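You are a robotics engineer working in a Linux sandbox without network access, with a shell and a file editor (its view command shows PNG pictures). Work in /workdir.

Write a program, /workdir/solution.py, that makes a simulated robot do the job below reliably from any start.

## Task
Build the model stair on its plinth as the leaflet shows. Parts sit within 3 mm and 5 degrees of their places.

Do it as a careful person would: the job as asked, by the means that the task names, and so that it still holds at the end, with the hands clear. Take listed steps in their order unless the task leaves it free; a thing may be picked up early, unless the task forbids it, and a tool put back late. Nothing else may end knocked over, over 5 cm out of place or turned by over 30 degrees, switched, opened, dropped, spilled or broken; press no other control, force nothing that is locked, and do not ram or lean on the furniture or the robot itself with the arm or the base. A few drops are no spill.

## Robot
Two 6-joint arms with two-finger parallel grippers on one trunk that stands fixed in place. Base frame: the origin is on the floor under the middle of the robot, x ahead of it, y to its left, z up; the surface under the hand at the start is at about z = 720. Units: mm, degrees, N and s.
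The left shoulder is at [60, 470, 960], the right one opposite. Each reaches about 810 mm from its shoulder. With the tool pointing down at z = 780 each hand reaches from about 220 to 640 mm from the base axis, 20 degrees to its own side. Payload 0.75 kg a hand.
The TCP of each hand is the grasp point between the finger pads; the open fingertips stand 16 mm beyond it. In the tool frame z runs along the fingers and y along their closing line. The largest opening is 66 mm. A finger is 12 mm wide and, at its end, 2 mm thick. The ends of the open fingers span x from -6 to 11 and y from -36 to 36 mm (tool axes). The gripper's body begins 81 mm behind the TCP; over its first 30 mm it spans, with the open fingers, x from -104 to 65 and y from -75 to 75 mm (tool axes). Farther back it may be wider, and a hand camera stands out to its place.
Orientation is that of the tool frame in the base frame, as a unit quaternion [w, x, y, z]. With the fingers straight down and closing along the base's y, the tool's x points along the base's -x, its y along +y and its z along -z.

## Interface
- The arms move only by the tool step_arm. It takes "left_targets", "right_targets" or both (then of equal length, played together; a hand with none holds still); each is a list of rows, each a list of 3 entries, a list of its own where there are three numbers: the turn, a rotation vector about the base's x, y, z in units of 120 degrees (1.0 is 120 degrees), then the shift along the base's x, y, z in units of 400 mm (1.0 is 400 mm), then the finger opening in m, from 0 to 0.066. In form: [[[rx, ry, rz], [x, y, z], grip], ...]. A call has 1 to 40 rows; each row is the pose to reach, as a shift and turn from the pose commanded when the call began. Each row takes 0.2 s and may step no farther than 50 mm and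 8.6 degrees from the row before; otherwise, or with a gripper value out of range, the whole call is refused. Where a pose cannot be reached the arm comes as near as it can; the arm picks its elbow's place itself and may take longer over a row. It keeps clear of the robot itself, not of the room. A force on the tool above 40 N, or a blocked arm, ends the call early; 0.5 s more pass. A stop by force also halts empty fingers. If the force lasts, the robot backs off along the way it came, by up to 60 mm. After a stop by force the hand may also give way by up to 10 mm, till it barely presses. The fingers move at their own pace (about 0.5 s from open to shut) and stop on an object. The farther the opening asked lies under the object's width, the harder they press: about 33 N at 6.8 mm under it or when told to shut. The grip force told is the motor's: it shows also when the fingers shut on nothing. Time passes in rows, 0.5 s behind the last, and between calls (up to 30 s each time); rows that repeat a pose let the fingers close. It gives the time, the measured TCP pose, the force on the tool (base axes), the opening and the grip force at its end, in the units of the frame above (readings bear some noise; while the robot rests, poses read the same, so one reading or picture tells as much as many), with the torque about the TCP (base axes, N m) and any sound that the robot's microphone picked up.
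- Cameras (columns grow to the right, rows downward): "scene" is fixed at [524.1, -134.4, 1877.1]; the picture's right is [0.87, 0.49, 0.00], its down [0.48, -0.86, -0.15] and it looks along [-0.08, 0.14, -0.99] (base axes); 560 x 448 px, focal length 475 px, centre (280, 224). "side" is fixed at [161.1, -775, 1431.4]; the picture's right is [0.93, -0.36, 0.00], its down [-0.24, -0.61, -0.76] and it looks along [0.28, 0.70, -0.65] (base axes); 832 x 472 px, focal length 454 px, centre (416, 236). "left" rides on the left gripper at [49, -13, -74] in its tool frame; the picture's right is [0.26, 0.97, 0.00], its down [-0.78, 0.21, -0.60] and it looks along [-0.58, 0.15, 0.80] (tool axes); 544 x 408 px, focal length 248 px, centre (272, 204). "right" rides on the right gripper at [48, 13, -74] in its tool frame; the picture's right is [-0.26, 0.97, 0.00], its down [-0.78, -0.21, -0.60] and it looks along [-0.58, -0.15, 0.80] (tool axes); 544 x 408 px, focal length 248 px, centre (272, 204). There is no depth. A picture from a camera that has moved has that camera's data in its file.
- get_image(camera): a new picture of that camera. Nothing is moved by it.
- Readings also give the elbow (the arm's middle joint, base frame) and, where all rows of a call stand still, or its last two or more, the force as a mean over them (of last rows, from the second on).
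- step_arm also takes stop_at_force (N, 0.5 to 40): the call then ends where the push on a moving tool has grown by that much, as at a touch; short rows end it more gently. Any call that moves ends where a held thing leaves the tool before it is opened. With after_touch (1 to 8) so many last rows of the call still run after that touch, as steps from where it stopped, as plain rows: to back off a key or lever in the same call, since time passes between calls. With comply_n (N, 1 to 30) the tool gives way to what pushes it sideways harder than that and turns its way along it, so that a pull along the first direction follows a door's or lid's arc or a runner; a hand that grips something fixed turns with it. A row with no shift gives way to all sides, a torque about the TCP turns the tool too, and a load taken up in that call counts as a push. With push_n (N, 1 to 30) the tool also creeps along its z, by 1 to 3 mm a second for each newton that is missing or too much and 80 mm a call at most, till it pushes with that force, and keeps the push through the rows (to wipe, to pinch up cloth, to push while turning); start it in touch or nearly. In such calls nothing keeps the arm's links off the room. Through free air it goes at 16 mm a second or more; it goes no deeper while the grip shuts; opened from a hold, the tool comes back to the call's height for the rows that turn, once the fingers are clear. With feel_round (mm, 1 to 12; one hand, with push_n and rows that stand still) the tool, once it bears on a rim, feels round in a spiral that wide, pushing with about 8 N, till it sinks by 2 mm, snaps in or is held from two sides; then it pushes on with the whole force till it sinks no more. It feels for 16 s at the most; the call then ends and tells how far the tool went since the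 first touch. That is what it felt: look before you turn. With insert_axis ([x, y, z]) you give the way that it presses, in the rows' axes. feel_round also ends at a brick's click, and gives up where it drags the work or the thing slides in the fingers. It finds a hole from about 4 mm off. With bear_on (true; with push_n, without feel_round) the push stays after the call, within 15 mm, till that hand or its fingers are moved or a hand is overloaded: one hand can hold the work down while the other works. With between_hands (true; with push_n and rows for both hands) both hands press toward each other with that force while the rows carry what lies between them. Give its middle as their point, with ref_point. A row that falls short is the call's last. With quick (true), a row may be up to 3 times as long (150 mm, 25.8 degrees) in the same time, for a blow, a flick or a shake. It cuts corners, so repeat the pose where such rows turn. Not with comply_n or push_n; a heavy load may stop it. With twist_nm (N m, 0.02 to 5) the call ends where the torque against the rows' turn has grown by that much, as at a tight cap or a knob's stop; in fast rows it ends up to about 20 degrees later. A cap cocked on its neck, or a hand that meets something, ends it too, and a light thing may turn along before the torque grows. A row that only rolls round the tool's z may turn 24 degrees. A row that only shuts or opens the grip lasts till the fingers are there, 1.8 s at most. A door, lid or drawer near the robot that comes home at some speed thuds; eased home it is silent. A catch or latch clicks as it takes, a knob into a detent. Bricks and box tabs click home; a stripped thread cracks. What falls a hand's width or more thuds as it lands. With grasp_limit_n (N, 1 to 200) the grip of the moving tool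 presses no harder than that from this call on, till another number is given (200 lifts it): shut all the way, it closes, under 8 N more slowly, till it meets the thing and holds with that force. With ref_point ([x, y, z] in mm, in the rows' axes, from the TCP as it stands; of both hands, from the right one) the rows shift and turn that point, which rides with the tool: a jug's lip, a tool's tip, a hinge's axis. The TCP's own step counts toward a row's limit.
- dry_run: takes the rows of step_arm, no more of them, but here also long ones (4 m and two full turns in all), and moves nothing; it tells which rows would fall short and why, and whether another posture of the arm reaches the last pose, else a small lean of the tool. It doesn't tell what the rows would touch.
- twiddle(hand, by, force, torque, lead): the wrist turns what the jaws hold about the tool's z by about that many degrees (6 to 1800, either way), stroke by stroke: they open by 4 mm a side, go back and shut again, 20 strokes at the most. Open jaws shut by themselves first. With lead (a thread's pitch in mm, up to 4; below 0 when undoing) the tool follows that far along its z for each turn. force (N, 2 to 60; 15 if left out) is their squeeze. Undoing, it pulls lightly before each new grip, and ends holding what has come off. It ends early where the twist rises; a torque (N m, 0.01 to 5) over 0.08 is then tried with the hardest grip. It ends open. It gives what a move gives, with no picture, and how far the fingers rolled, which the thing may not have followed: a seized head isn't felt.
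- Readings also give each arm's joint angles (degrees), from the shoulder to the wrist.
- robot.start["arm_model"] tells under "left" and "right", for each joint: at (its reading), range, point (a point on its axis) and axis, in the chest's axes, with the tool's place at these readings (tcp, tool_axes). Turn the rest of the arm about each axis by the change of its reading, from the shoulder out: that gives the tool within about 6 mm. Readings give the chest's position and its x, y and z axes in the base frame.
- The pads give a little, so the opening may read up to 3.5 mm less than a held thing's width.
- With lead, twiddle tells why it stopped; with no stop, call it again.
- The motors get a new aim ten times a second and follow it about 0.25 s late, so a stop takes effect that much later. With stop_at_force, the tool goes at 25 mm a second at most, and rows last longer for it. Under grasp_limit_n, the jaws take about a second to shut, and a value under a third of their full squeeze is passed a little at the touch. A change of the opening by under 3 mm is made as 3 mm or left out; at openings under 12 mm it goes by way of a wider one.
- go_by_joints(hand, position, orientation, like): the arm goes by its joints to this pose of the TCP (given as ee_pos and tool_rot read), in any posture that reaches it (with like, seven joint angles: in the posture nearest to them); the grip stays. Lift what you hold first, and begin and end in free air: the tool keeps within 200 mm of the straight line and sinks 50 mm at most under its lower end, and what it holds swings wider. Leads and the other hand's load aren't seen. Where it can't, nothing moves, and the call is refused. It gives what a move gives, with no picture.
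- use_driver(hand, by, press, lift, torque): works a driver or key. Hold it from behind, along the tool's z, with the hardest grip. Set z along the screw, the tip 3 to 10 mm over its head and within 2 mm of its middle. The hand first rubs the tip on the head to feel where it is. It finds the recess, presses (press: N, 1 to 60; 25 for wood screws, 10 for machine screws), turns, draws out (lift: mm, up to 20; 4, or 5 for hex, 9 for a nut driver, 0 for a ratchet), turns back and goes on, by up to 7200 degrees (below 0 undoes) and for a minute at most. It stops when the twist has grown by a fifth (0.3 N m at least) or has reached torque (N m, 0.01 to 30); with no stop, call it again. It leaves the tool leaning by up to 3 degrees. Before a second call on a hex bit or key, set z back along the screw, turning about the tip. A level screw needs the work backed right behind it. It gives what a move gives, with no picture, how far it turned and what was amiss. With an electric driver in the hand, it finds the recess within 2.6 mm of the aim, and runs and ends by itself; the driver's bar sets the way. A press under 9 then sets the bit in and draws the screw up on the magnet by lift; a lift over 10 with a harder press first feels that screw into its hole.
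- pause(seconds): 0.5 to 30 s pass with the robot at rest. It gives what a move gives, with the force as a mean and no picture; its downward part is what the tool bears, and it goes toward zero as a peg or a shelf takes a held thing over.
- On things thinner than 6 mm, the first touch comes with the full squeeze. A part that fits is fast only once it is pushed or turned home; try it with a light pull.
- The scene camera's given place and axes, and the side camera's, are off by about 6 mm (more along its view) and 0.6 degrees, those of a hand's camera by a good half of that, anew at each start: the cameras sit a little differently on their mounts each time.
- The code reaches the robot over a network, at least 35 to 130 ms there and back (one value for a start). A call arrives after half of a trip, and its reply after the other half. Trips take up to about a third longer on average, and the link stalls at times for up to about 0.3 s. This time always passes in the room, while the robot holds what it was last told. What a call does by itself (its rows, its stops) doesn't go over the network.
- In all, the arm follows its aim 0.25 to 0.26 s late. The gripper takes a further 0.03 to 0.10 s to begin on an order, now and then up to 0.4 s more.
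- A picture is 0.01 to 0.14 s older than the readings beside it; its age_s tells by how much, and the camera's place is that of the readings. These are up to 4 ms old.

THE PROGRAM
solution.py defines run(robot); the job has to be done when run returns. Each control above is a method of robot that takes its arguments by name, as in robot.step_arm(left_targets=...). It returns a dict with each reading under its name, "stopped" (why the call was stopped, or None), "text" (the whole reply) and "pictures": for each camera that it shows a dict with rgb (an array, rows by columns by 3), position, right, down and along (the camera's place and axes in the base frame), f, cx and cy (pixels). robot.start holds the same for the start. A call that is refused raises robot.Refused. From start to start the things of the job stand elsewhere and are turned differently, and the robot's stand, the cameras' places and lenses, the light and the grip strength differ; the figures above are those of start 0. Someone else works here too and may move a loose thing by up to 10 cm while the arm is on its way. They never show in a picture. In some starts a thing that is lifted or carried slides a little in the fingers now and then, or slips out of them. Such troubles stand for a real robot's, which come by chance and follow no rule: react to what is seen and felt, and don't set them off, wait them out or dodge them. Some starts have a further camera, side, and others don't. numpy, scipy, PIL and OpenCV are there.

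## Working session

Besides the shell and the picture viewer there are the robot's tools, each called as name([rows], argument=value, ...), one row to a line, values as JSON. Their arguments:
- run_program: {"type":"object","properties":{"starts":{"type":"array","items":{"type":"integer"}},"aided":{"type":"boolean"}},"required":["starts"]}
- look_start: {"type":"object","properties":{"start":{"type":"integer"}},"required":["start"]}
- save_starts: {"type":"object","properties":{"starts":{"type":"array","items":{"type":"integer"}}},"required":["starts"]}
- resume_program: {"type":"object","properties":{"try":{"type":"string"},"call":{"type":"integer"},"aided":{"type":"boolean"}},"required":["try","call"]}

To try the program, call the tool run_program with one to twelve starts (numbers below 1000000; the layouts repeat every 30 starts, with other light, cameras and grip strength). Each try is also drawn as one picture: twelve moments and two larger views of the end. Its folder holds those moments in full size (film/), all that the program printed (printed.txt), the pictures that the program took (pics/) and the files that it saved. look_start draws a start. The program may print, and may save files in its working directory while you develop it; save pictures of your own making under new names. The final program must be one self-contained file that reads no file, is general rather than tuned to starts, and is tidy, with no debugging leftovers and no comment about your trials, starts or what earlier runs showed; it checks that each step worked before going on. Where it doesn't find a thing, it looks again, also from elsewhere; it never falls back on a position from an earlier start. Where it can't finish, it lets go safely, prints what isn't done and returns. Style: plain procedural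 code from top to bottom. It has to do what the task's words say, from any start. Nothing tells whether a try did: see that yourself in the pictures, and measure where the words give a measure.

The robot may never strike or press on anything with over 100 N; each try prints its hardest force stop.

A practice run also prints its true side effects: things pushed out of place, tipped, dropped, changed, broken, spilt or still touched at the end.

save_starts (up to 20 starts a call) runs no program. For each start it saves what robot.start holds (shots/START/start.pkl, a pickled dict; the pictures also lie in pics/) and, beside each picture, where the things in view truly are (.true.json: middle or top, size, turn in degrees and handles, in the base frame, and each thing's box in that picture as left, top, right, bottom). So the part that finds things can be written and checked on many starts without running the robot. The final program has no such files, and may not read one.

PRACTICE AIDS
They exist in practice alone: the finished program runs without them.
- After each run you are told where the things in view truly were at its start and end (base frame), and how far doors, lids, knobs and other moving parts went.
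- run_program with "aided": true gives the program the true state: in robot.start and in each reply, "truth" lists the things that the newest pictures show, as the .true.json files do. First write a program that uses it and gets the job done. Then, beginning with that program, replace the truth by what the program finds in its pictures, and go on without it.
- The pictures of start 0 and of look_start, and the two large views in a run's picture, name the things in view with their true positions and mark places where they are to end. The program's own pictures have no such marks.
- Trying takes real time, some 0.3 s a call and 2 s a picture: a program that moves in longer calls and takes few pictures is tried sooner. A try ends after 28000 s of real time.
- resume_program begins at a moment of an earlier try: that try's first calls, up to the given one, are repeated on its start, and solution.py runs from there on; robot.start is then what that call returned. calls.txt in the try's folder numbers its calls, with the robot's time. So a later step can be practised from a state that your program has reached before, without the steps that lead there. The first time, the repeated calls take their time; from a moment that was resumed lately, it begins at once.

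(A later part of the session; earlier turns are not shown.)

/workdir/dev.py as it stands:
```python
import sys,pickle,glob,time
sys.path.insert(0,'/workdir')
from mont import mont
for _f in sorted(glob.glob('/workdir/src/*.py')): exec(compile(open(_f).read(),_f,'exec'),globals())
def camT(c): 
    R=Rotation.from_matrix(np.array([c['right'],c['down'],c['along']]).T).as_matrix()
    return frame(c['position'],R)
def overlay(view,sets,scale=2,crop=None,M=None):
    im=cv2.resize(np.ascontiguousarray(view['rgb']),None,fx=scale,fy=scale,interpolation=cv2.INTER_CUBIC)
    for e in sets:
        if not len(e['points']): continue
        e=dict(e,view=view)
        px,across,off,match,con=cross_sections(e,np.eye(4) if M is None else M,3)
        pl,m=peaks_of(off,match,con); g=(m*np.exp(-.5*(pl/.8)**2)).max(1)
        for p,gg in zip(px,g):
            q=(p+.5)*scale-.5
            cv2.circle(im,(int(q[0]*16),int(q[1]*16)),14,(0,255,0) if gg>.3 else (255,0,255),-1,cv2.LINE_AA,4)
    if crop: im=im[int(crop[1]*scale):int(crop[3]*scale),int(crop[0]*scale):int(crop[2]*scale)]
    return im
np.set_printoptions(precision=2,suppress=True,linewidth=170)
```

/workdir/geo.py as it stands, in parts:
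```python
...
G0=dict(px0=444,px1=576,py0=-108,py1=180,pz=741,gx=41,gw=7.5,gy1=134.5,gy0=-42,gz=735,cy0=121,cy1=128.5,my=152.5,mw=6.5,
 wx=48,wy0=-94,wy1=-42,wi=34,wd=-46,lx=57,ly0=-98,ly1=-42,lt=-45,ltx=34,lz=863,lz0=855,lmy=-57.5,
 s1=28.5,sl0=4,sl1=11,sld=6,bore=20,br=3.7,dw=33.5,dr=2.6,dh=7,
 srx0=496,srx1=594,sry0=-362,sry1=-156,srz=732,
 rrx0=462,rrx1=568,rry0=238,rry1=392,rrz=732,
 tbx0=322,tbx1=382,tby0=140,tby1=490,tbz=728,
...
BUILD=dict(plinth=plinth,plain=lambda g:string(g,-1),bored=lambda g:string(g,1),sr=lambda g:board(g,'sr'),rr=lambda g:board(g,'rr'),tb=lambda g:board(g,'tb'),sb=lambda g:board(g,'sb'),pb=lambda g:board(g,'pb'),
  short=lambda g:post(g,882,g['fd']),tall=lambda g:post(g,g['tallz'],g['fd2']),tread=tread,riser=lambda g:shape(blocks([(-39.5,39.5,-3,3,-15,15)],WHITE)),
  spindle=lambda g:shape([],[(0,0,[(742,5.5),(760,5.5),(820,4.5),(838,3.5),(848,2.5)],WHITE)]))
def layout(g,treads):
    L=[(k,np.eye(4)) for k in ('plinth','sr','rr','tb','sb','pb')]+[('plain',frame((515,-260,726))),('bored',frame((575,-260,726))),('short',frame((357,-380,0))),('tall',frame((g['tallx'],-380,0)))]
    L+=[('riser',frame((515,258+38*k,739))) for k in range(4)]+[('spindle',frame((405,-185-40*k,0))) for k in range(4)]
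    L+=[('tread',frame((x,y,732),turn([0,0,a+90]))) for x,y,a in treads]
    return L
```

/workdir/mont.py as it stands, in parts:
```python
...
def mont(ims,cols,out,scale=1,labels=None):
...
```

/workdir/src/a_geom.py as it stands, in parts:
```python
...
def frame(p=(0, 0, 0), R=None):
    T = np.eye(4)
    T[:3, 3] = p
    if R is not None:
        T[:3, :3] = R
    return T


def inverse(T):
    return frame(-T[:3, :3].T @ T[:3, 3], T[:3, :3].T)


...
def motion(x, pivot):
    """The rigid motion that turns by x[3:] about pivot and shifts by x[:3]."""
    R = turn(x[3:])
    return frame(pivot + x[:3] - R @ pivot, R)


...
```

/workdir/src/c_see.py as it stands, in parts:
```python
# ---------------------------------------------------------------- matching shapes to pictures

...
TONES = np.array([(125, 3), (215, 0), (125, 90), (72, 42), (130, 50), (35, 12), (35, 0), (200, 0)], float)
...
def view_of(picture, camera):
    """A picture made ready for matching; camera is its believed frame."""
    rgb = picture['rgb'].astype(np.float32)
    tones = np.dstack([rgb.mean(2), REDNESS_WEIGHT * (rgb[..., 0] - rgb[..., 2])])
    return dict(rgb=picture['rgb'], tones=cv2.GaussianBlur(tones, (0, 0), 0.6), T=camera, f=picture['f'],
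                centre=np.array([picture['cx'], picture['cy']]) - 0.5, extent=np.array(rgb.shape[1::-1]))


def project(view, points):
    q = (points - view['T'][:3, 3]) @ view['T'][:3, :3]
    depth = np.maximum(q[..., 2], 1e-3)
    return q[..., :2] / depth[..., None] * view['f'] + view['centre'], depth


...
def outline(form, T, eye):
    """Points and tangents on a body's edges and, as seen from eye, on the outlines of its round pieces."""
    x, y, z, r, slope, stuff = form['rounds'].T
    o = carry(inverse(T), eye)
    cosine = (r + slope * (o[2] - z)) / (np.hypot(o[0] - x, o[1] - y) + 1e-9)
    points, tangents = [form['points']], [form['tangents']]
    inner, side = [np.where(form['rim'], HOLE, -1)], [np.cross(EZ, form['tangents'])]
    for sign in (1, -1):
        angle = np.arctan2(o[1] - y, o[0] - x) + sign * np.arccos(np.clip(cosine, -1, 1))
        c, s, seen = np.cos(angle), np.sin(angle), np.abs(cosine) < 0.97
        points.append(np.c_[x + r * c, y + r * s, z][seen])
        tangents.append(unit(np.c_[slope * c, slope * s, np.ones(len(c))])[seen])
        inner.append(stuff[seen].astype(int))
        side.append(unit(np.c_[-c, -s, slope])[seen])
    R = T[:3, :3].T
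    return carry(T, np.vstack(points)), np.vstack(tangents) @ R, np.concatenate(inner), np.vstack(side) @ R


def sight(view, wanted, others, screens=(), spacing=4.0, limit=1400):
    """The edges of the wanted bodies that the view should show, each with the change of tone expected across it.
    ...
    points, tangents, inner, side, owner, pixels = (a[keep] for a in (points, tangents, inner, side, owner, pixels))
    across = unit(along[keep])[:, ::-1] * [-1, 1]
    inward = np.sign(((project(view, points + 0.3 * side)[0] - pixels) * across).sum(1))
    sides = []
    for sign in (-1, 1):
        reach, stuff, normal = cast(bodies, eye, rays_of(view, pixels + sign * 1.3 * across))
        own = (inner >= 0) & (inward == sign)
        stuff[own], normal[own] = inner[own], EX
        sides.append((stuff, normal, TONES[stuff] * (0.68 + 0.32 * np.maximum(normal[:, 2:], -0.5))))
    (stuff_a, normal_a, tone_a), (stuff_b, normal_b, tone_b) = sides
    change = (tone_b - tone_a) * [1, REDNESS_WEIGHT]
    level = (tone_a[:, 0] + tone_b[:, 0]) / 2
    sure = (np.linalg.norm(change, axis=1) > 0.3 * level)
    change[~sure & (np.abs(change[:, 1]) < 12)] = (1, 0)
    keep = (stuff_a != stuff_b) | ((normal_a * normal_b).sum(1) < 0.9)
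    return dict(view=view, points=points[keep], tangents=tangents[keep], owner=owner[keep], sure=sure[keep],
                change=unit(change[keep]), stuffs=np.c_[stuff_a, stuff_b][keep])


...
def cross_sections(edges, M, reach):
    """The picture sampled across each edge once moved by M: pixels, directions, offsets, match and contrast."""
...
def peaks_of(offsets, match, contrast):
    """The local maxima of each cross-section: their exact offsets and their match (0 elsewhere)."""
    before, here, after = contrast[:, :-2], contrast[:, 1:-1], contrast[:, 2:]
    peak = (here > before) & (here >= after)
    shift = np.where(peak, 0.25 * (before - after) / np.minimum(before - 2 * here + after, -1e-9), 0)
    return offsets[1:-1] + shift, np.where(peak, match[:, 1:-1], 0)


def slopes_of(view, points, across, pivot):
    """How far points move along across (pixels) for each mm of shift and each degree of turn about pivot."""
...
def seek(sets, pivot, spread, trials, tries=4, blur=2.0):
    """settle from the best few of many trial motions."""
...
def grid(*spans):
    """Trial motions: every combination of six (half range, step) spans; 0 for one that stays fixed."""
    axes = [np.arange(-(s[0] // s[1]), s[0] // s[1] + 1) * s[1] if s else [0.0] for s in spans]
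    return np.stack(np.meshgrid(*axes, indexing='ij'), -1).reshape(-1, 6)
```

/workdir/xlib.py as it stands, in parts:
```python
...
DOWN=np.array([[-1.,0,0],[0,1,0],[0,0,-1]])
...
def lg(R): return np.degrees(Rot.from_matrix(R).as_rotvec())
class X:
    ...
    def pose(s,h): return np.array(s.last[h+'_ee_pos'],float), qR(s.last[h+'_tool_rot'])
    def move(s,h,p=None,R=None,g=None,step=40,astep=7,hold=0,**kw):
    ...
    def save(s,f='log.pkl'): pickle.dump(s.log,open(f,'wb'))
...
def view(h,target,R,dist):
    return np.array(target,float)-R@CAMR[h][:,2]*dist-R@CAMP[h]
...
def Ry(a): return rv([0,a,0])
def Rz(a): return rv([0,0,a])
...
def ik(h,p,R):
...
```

View /workdir/tmp/a.png

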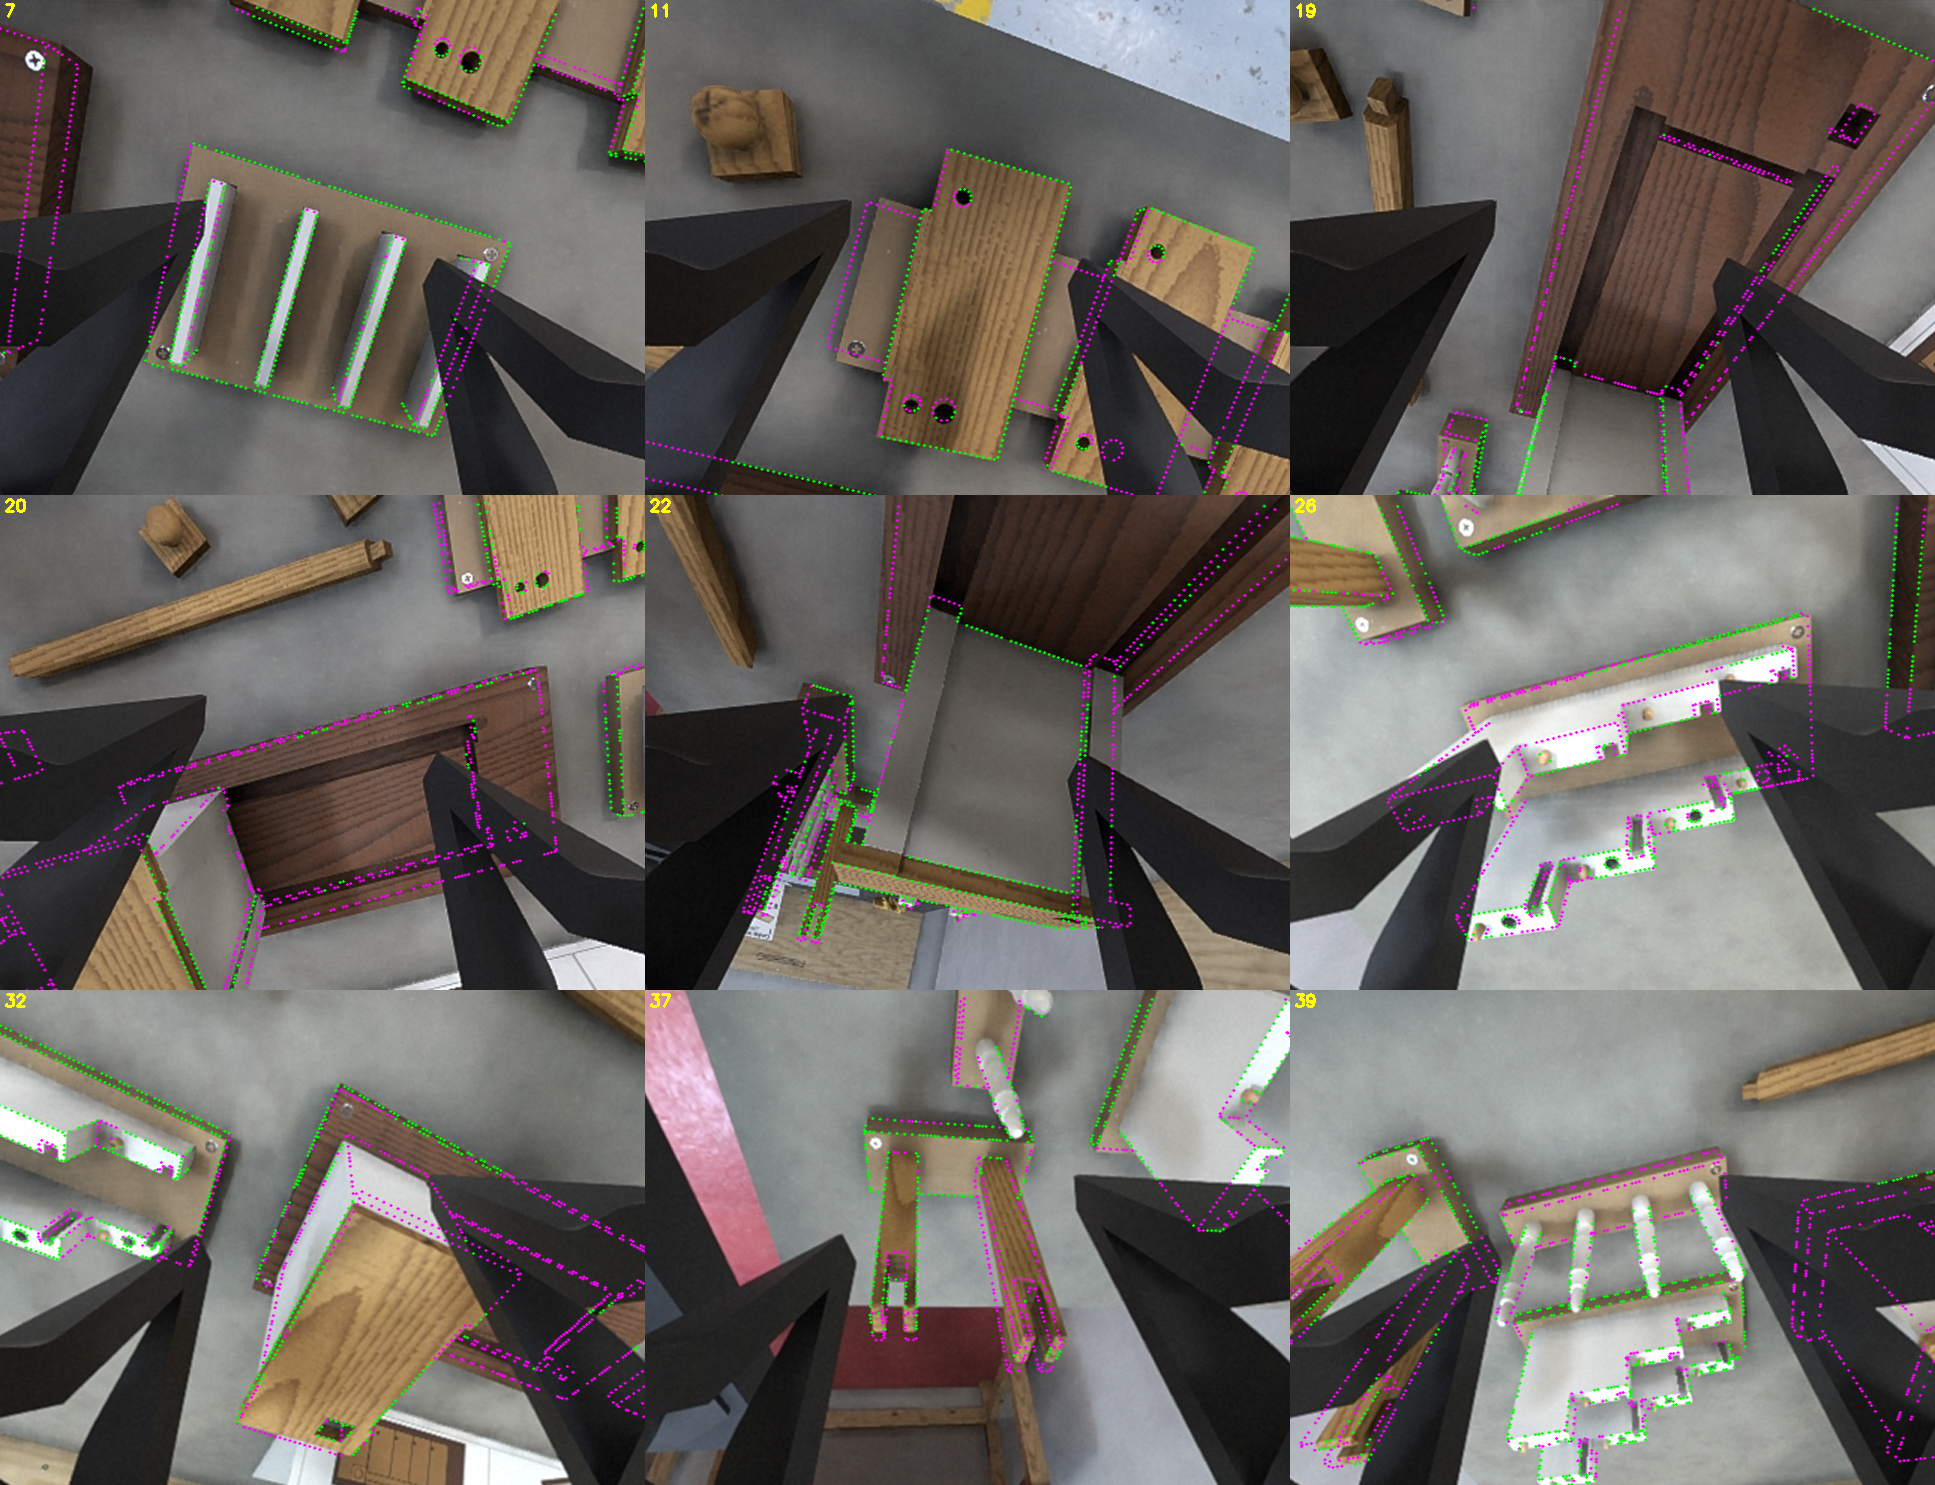

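```bash
cd /workdir; python3 - <<'E'
s=open('src/c_see.py').read()
s=s.replace("""        sides.append((stuff, normal, TONES[stuff] * (0.68 + 0.32 * np.maximum(normal[:, 2:], -0.5))))
    (stuff_a, normal_a, tone_a), (stuff_b, normal_b, tone_b) = sides
""","""        sides.append((stuff, normal, TONES[stuff] * (0.68 + 0.32 * np.maximum(normal[:, 2:], -0.5)), reach))
    (stuff_a, normal_a, tone_a, reach_a), (stuff_b, normal_b, tone_b, reach_b) = sides
    behind = np.where(stuff_a == stuff_b, np.sign(reach_b - reach_a) * (np.abs(reach_b - reach_a) > 0.03 * depth[keep]), 0)
    tone_b = tone_b * 0.8 ** behind[:, None]
""")
s=s.replace("((normal_a * normal_b).sum(1) < 0.9)\n","((normal_a * normal_b).sum(1) < 0.9) | (behind != 0)\n")
open('src/c_see.py','w').write(s)
E
cat > ba.py <<'E'
from geo import *
from scipy.spatial import cKDTree
def sub(e,k): return {a:(b[k] if a!='view' else b) for a,b in e.items()}
def ba(views,g,lay,BUILD,free,widths,poses=None,psig=4.0):
    """views: list of dict(view,mask,T0); lay(g,view)->[(kind,T,key)]; poses: key->(x6, sigma6) extra pose variables"""
    g=dict(g); g00=dict(g); poses=poses or {}
    pk=list(poses)
    for width in widths:
        S={k:f(g) for k,f in BUILD.items()}
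        SP={n:{k:f(dict(g,**{n:g[n]+.2})) for k,f in BUILD.items() if n in DEP[k]} for n in free}
        nG=len(free)+6*len(pk); rows=[]
        for V in views:
            v=V['view']; L=lay(g,V)
            def P(T,key): return T if key not in poses else motion(poses[key][0],T[:3,3])@T
            B=[(S[k],P(T,key)) for k,T,key in L]
            e=sight(v,B,[],spacing=3,limit=3000)
            px=project(v,e['points'])[0].round().astype(int); e=sub(e,~V['mask'][px[:,1],px[:,0]]); V['e']=e
            _,across,off,match,con=cross_sections(e,np.eye(4),np.ceil(2.5*width+1))
            J=slopes_of(v,e['points'],across,v['T'][:3,3]); JG=np.zeros((len(J),nG))
            for a,n in enumerate(free):
                L2=lay(dict(g,**{n:g[n]+.2}),V)
                for b,(k,T,key) in enumerate(L2):
                    m=e['owner']==b
                    if not m.any() or (k not in SP[n] and np.allclose(T,L[b][1])): continue
                    q,t,_,_=outline(SP[n].get(k,S[k]),P(T,key),v['T'][:3,3])
                    dd,ii=cKDTree(q).query(e['points'][m],6); ii=np.minimum(ii,len(q)-1)
                    d=q[ii]-e['points'][m][:,None]; tt=e['tangents'][m][:,None]
                    d=d-(d*tt).sum(2)[...,None]*tt
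                    cost=np.linalg.norm(d,axis=2)+5*(1-np.abs((t[ii]*tt).sum(2))); j=cost.argmin(1); r=np.arange(len(j))
                    JG[m,a]=np.where(cost[r,j]<.5,(d[r,j]*J[m,:3]).sum(1)/.2,0)
            for b,(k,T,key) in enumerate(L):
                if key in poses:
                    m=e['owner']==b; a=len(free)+6*pk.index(key)
                    JG[m,a:a+6]=slopes_of(v,e['points'][m],across[m],B[b][1][:3,3])
            rows.append((J,JG,*peaks_of(off,match,con)))
        dx=np.zeros((len(views),6)); dg=np.zeros(nG)
        for it in range(5):
            H=np.zeros((nG+6*len(views),)*2); r=np.zeros(len(H)); sc=[]
            for i,(J,JG,pl,m) in enumerate(rows):
                near=m*np.exp(-.5*((pl-(J@dx[i]+JG@dg)[:,None])/width)**2); w=near.sum(1); aim=(near*pl).sum(1)/(w+1e-9); w=w/(w+.3)/(2*width)**2
                A=np.c_[JG,J]; ix=np.r_[np.arange(nG),nG+6*i+np.arange(6)]
                H[np.ix_(ix,ix)]+=A.T@(A*w[:,None]); r[ix]+=A.T@(w*aim); sc.append(near.max(1).mean() if len(near) else 0)
                pr=1/np.array([8,8,8,4,4,4.])**2; jx=nG+6*i+np.arange(6); H[jx,jx]+=pr; r[jx]+=pr*gap(views[i]['view']['T'],views[i]['T0'])
            for a,n in enumerate(free): H[a,a]+=1/psig**2+1/(1.5*width)**2; r[a]+=(g00[n]-g[n])/psig**2
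            for a,k in enumerate(pk):
                jx=len(free)+6*a+np.arange(6); H[jx,jx]+=1/poses[k][1]**2; r[jx]-=poses[k][0]/poses[k][1]**2
            x=np.linalg.solve(H,r); dg=x[:nG]; dx=x[nG:].reshape(-1,6)
        for a,n in enumerate(free): g[n]=round(g[n]+dg[a],2)
        for a,k in enumerate(pk): poses[k][0][:]+=dg[len(free)+6*a:][:6]
        for V,d in zip(views,dx): V['view']['T']=inverse(motion(d,V['view']['T'][:3,3]))@V['view']['T']
        print(width,np.mean(sc).round(3),np.round(sc,2),flush=True)
    sd=np.sqrt(np.diag(np.linalg.inv(H)))
    print(' '.join(f'{n}={g[n]:.1f}({s:.1f})' for n,s in zip(free,sd)))
    return g
class Spy(dict):
    def __getitem__(s,k): s.used.add(k); return dict.__getitem__(s,k)
DEP={}
def deps(g,BUILD):
    for k,f in BUILD.items():
        s=Spy(g); s.used=set(); f(s); DEP[k]=s.used
def masks(L):
    M={}
    for c in ('left','right'):
        ims=[o['pictures'][c]['rgb'].max(2) for n,cc,o in L if cc==c]
        if ims: M[c]=cv2.dilate((np.percentile(ims,85,axis=0)<70).astype(np.uint8),np.ones((7,7)))>0
    return M
E
cat > tmp/t.py <<'E'
import sys;sys.path.insert(0,'/workdir')
from ba import *
L=pickle.load(open('runs/005_start6/log.pkl','rb'));C=pickle.load(open('tmp/cams5.pkl','rb'));M=masks(L)
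g=dict(G0,py1=183,px0=443,px1=577,gy1=134,rry0=236,rry1=394,tby0=143,tbx0=320,tbx1=380,sbz=738,tallz=903,wx=47.5)
deps(g,BUILD)
tr=[(351,190,-87),(349,267,-92),(356,345,-93),(351,437,-82)]
def lay(g,V): return [(k,T,(i if k=='tread' else None)) for i,(k,T) in enumerate(layout(g,tr))]
S={k:f(g) for k,f in BUILD.items()};B=[(S[k],T) for k,T,_ in lay(g,0)]
views=[]
for i in range(6,40):
    pic=L[i][2]['pictures'][L[i][1]]; T=frame((50,-50,0))@camT(pic)
    v=view_of(pic,T); e=sight(v,B,[]); piv=T[:3,3]+T[:3,2]*-30
    if i in C and i>8: v['T']=frame(*C[i])
    else:
        x,cov,m=seek([e],piv,np.diag([8,8,8,4,4,4.])**2,grid(0,0,0,(6,.7),(6,.7),(5,1))); v['T']=inverse(motion(x,piv))@T
    views.append(dict(view=v,T0=T,mask=M[L[i][1]],i=i))
poses={i:(np.zeros(6),np.array([.4,.4,.01,.01,.01,.4])) for i in range(18,22)}
g=ba(views,g,lay,BUILD,list(g),[4,3,3,2,2,1.4,1,1,.7],poses)
pickle.dump((g,views,poses),open('tmp/ba1.pkl','wb'))
idx=[7,11,16,19,20,22,26,32,37]
mont([overlay(V['view'],[V['e']],1.5,(60,0,490,330)) for V in views if V['i'] in idx],3,'tmp/a.png',1,idx)
E
time python3 tmp/t.py
```

```text
4 0.707 [0.78 0.84 0.74 0.63 0.61 0.63 0.83 0.81 0.79 0.83 0.61 0.74 0.71 0.67 0.73 0.65 0.63 0.72 0.74 0.72 0.7  0.68 0.68 0.71 0.73 0.68 0.73 0.75 0.68 0.67 0.69 0.63 0.64
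 0.65]
3 0.739 [0.82 0.82 0.73 0.81 0.79 0.82 0.84 0.8  0.79 0.83 0.74 0.77 0.75 0.71 0.75 0.72 0.72 0.71 0.74 0.72 0.7  0.68 0.7  0.7  0.71 0.71 0.72 0.74 0.69 0.7  0.72 0.65 0.66
 0.67]
3 0.742 [0.82 0.82 0.74 0.81 0.8  0.82 0.84 0.81 0.79 0.83 0.76 0.78 0.77 0.74 0.75 0.7  0.75 0.7  0.73 0.72 0.7  0.68 0.7  0.7  0.71 0.71 0.72 0.73 0.69 0.69 0.71 0.66 0.67
 0.67]
2 0.714 [0.79 0.8  0.68 0.78 0.78 0.8  0.83 0.79 0.76 0.81 0.72 0.73 0.73 0.69 0.73 0.67 0.71 0.67 0.7  0.71 0.68 0.65 0.68 0.68 0.67 0.67 0.69 0.69 0.67 0.67 0.7  0.64 0.63
 0.64]
2 0.715 [0.8  0.8  0.68 0.78 0.78 0.8  0.83 0.79 0.78 0.82 0.71 0.73 0.73 0.7  0.73 0.68 0.72 0.68 0.7  0.71 0.68 0.66 0.69 0.68 0.68 0.67 0.69 0.69 0.67 0.67 0.7  0.64 0.64
 0.65]
1.4 0.679 [0.76 0.76 0.61 0.74 0.75 0.79 0.8  0.76 0.76 0.78 0.65 0.67 0.68 0.65 0.68 0.64 0.67 0.65 0.66 0.69 0.66 0.63 0.66 0.64 0.64 0.62 0.64 0.64 0.64 0.65 0.68 0.62 0.6
 0.62]
1 0.635 [0.71 0.71 0.53 0.69 0.72 0.76 0.78 0.73 0.74 0.74 0.61 0.64 0.63 0.59 0.61 0.57 0.63 0.61 0.61 0.66 0.63 0.59 0.63 0.6  0.59 0.57 0.59 0.58 0.6  0.61 0.63 0.58 0.55
 0.57]
1 0.637 [0.71 0.72 0.54 0.69 0.71 0.76 0.78 0.73 0.74 0.74 0.62 0.65 0.64 0.59 0.61 0.56 0.63 0.62 0.61 0.66 0.63 0.59 0.63 0.6  0.59 0.56 0.59 0.57 0.6  0.62 0.64 0.58 0.55
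 0.58]
0.7 0.579 [0.63 0.65 0.46 0.63 0.64 0.72 0.75 0.69 0.71 0.68 0.59 0.61 0.58 0.52 0.55 0.47 0.55 0.57 0.55 0.61 0.58 0.54 0.58 0.53 0.54 0.47 0.52 0.5  0.54 0.57 0.59 0.53 0.49
 0.52]
px0=440.1(0.1) px1=580.6(0.1) py0=-107.9(0.1) py1=186.3(0.1) pz=742.2(0.1) gx=41.0(0.0) gw=7.0(0.0) gy1=137.4(0.2) gy0=-37.7(0.3) gz=733.1(0.1) cy0=127.7(0.1) cy1=134.5(0.1) my=157.8(0.2) mw=7.0(0.1) wx=46.5(0.1) wy0=-95.3(0.1) wy1=-39.0(0.2) wi=35.8(0.2) wd=-40.5(0.2) lx=54.0(0.1) ly0=-98.2(0.1) ly1=-38.6(0.2) lt=-40.8(0.2) ltx=34.4(0.4) lz=860.2(0.1) lz0=852.8(0.1) lmy=-54.3(0.2) s1=30.7(0.1) sl0=3.0(0.1) sl1=9.0(0.1) sld=4.9(0.1) bore=19.5(0.1) br=3.0(0.1) dw=33.0(0.1) dr=2.4(0.1) dh=7.4(0.5) srx0=496.4(0.1) srx1=592.7(0.2) sry0=-363.9(0.1) sry1=-155.7(0.1) srz=734.5(0.2) rrx0=461.3(0.1) rrx1=565.6(0.2) rry0=238.9(0.1) rry1=390.8(0.1) rrz=731.6(0.1) tbx0=316.2(0.1) tbx1=384.2(0.1) tby0=144.2(0.1) tby1=488.2(0.3) tbz=728.0(0.1) sbx0=386.1(0.1) sbx1=422.6(0.1) sby0=-325.3(0.1) sby1=-165.1(0.1) sbz=743.1(0.1) pbx0=331.8(0.2) pbx1=447.7(0.1) pby0=-402.0(0.2) pby1=-357.7(0.1) pbz=741.5(0.2) tallx=423.0(0.1) tallz=897.1(0.2) fw=4.4(0.1) fd=41.3(0.8) fd2=32.8(0.4) tt=-23.7(0.1) ttx=34.2(0.1) thy=-13.1(0.1) thx=42.0(0.1) thr=2.7(0.0) tsy=0.4(0.1) tsr=3.9(0.1)
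real	1m18.961s
user	2m16.380s
sys	0m3.188s
```

View /workdir/tmp/a.png

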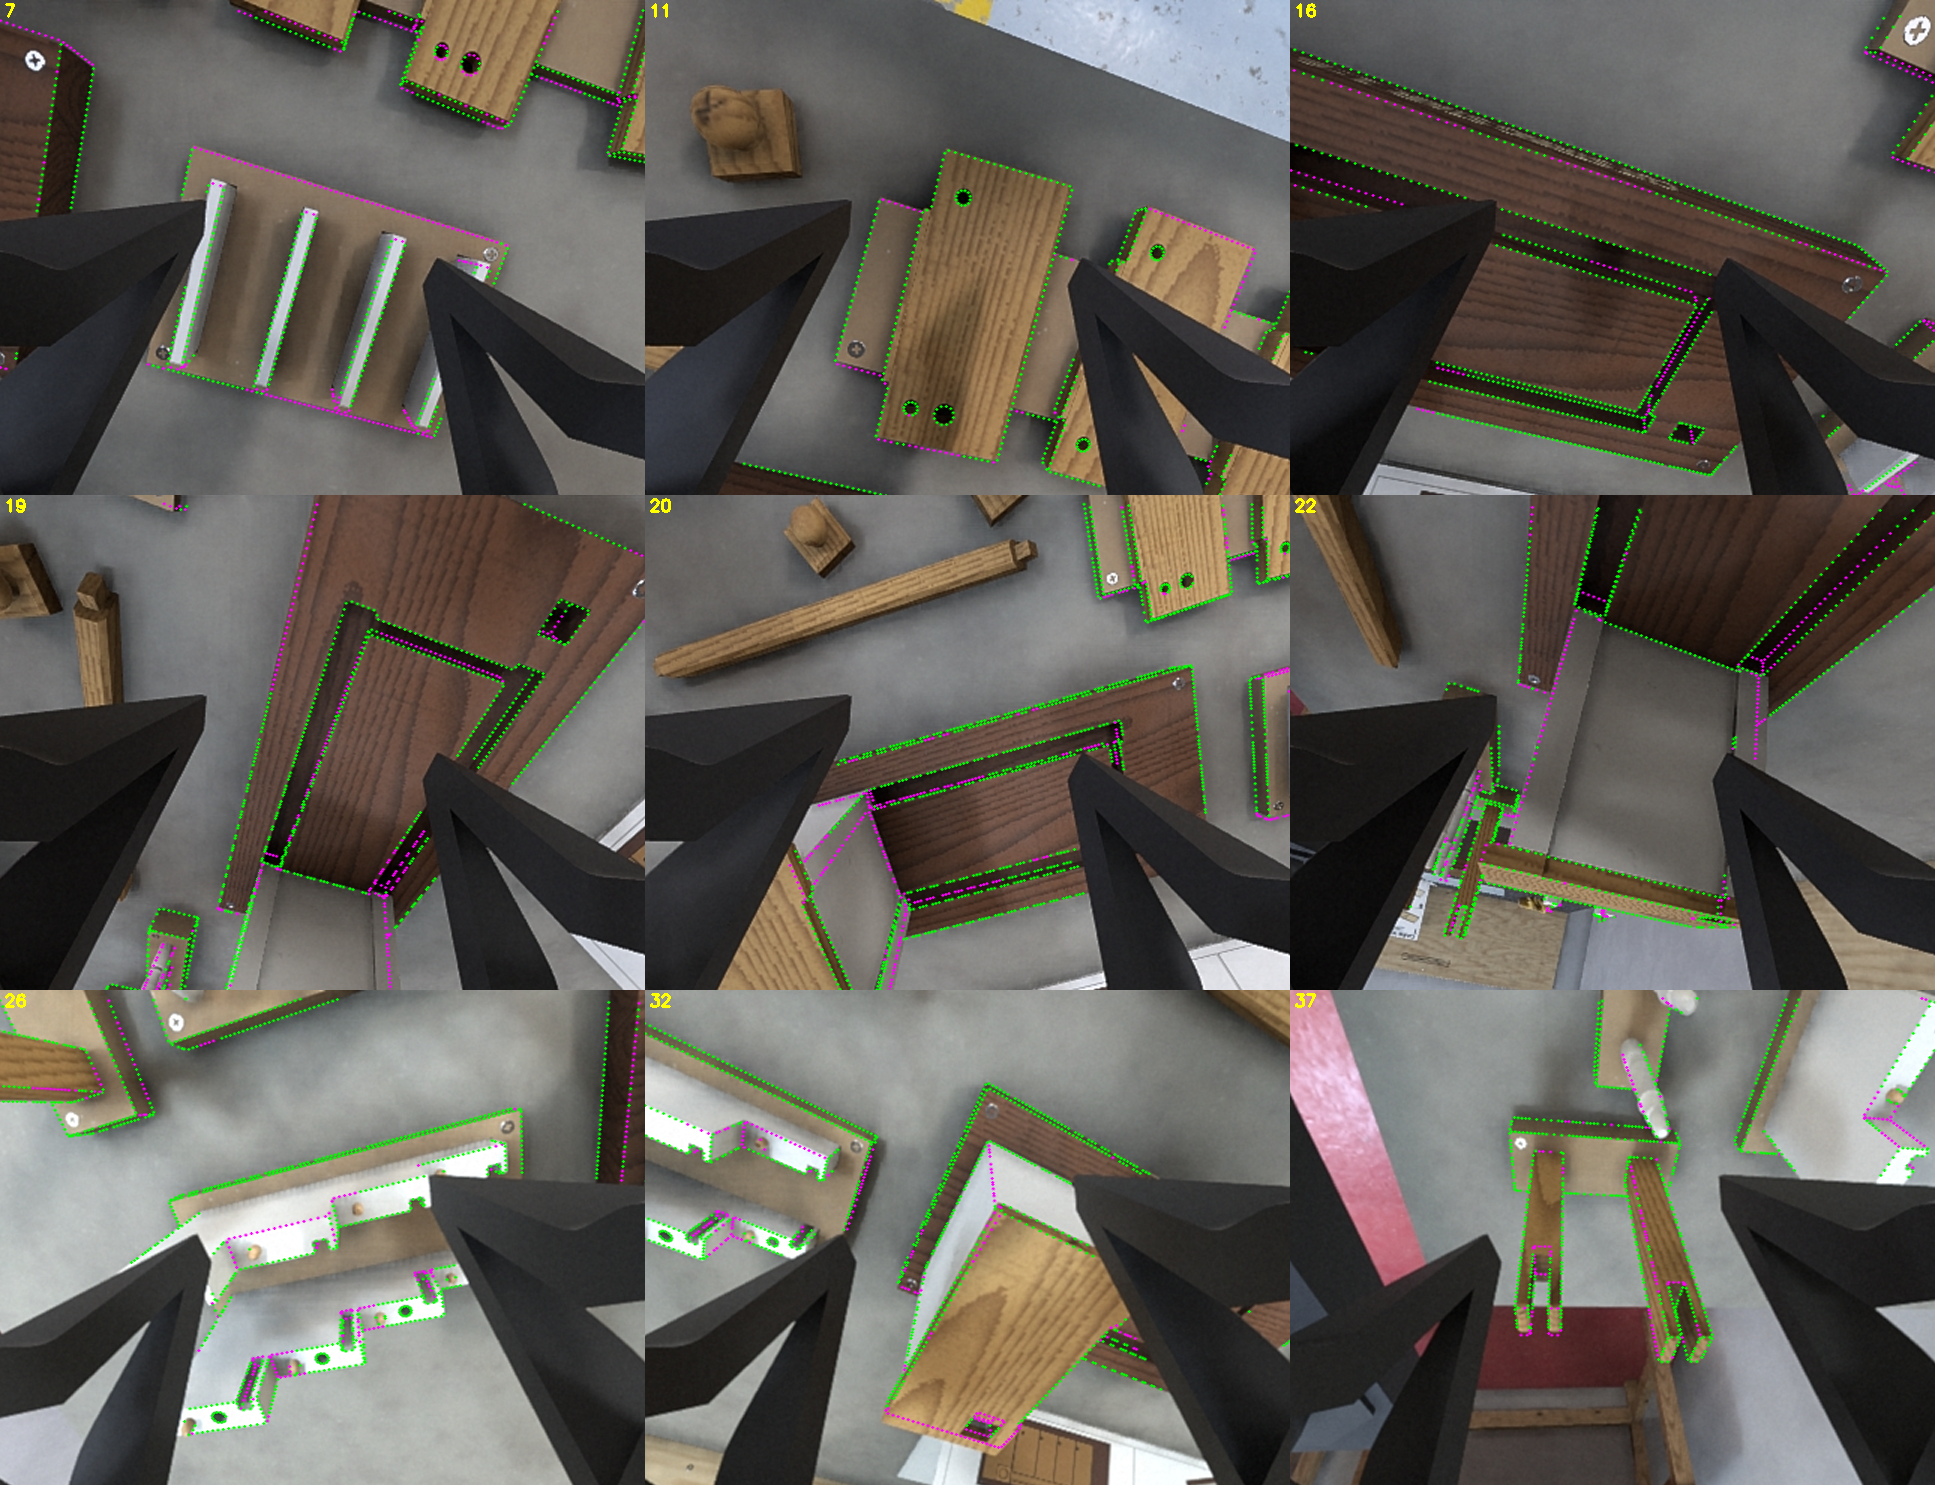

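```bash
cd /workdir; cat >> xlib.py <<'E'
def _move(s,h,p=None,R=None,g=None,step=40,astep=7,hold=0,**kw):
    p0,R0=s.cmd[h]
    p=p0 if p is None else np.array(p,float); R=R0 if R is None else R
    if g is not None: s.grip[h]=g
    d=p-p0; w=lg(R@R0.T)
    n=int(max(1,np.ceil(np.linalg.norm(d)/step),np.ceil(np.linalg.norm(w)/astep)))
    rows=[[list(w*k/n/120),list(d*k/n/400),s.grip[h]/1000] for k in list(range(1,n+1))+[n]*hold]
    s.last=s.r.step_arm(**{h+'_targets':rows},**kw)
    s.cmd[h]=(p,R)
    q,Q=s.pose(h)
    print(h,'t',s.last['clock'],'cmd',p.round(1),'err',(q-p).round(1),lg(Q@R.T).round(1),'F',s.last[h+'_ft_force'],'w',s.last[h+'_width'],s.last['stopped'],file=s.f,flush=True)
    return s.last
def _pic(s,cam,name=None):
    o=s.r.get_image(camera=cam); o['reading']=s.last; o['cmd']=dict(s.cmd)
    s.log.append((name,cam,o)); return o
X.move=_move; X.pic=_pic; X.f=open('x.txt','w')
E
cat > solution.py <<'E'
import sys,os,time
sys.path.insert(0,'/workdir')
from xlib import *
def run(robot):
    x=X(robot); O=np.array([-50,50,0.])
    def go(h,p,R,name=None):
        q,d=ik(h,p,R)
        if d>598 or abs(q[5])>120 or abs(q[6])>170 or abs(q[4])>170 or q[1]>69: print('SKIP',name,p,q,d); return
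        x.move(h,p,R,hold=2)
        if name: x.pic(h,name)
    def look(h,t,R,d,name):
        go(h,view(h,np.array(t)+O,R,d),R,name)
    x.move('right',[300,-300,1030],DOWN)
    go('left',[380,200,930],DOWN)
    for t,R,d in (([500,120,742],DOWN,200),([510,130,742],Ry(15)@DOWN,170),([520,140,742],Rz(-40)@Ry(10)@DOWN,140),([520,140,742],Rz(-100)@Ry(10)@DOWN,150),([520,140,742],Rz(60)@Ry(10)@DOWN,170),([510,140,742],Rz(-80)@Ry(25)@DOWN,200),([510,40,760],Rz(-100)@Ry(0)@DOWN,230),([510,-40,800],Rz(-80)@Ry(-25)@DOWN,230),([510,-60,860],Rz(-80)@Ry(-25)@DOWN,160),([510,-60,860],Rz(-70)@Ry(-10)@DOWN,200),([510,0,800],Rz(-50)@Ry(-10)@DOWN,330),([510,200,750],Rz(-50)@Ry(10)@DOWN,330)):
        look('left',t,R,d,'plinth')
    R=Rz(-70)@Ry(-5)@DOWN
    look('left',[510,80,750],R,190,'step')
    p=x.cmd['left'][0].copy()
    for ax in range(3):
        for d in [1]*5+[2]*4+[-1]*5+[-2]*8+[2]*4:
            p[ax]+=d; x.move('left',p.copy(),R,hold=1); x.pic('left','step')
    x.last=robot.pause(seconds=3); x.pic('left','step'); print(x.last['left_ee_pos'],file=x.f)
    go('left',[400,300,980],DOWN)
    for t,R,d in (([510,-70,860],DOWN,190),([510,-70,860],Rz(40)@Ry(10)@DOWN,170),([510,-70,860],Rz(90)@Ry(-10)@DOWN,170),([510,-70,860],Rz(-30)@Ry(0)@DOWN,150),([510,-70,800],Rz(10)@Ry(-30)@DOWN,210),([510,-70,800],Rz(40)@Ry(0)@DOWN,320)):
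        look('right',t,R,d,'plinth')
    go('right',[300,-100,980],DOWN)
    x.save()
E
```

```text
(no output)
```

run_program(starts=[21])

```text
start 21: the program ran to its end; ended at 147 s after 194 calls; force stops 0; side effects: none; picture: runs/006_start21/film.png
truly, at the start (base frame, mm): plain string middle [465.0, -210.0, 790.0], turned -90.0 degrees; bored string middle [525.0, -210.0, 790.0], turned -90.0 degrees; riser middle [465.0, 422.0, 739.0], turned -90.0 degrees; tread middle [289.0, 494.0, 732.0], turned -92.0 degrees; spindle middle [355.0, -135.0, 786.0], turned -90.0 degrees; riser middle [465.0, 384.0, 739.0], turned -90.0 degrees; tread middle [299.0, 416.0, 732.0], turned -84.0 degrees; spindle middle [355.0, -175.0, 786.0], turned -90.0 degrees; riser middle [465.0, 346.0, 739.0], turned -90.0 degrees; tread middle [305.0, 325.0, 732.0], turned -88.0 degrees; spindle middle [355.0, -215.0, 786.0], turned -90.0 degrees; riser middle [465.0, 308.0, 739.0], turned -90.0 degrees; tread middle [303.0, 247.0, 732.0], turned -83.0 degrees; spindle middle [355.0, -255.0, 786.0], turned -90.0 degrees; handrail middle [362.0, 34.0, 728.0], turned -89.0 degrees; short newel post middle [307.0, -330.0, 804.0], turned -90.0 degrees
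truly, at the end (base frame, mm): plain string middle [465.0, -210.0, 790.0], turned -90.0 degrees; bored string middle [525.0, -210.0, 790.0], turned -90.0 degrees; riser middle [465.0, 422.0, 739.0], turned -90.0 degrees; tread middle [289.0, 494.0, 732.0], turned -92.0 degrees; spindle middle [355.0, -135.0, 786.0], turned -90.0 degrees; riser middle [465.0, 384.0, 739.0], turned -90.0 degrees; tread middle [299.0, 416.0, 732.0], turned -84.0 degrees; spindle middle [355.0, -175.0, 786.0], turned -90.0 degrees; riser middle [465.0, 346.0, 739.0], turned -90.0 degrees; tread middle [305.0, 325.0, 732.0], turned -88.0 degrees; spindle middle [355.0, -215.0, 786.0], turned -90.0 degrees; riser middle [465.0, 308.0, 739.0], turned -90.0 degrees; tread middle [303.0, 247.0, 732.0], turned -83.0 degrees; spindle middle [355.0, -255.0, 786.0], turned -90.0 degrees; handrail middle [362.0, 34.0, 728.0], turned -89.0 degrees; short newel post middle [307.0, -330.0, 804.0], turned -90.0 degrees
SKIP plinth [397.8  -4.5 938. ] [ 54.03268429  55.02768342   0.          24.42545439   0.
 100.54686219  54.03268429] 601.9770593635609
SKIP plinth [422.03956337 -35.53499725 929.84467848] [ 49.60910392  63.1722922    0.          11.31         1.83835122
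 115.36875614  10.25363016] 622.3860460379368
SKIP plinth [430.97500925   7.72724134 906.        ] [ 52.16917896  65.14630802   0.          11.31         0.
 103.54369198  82.16917896] 622.1529270238005
```

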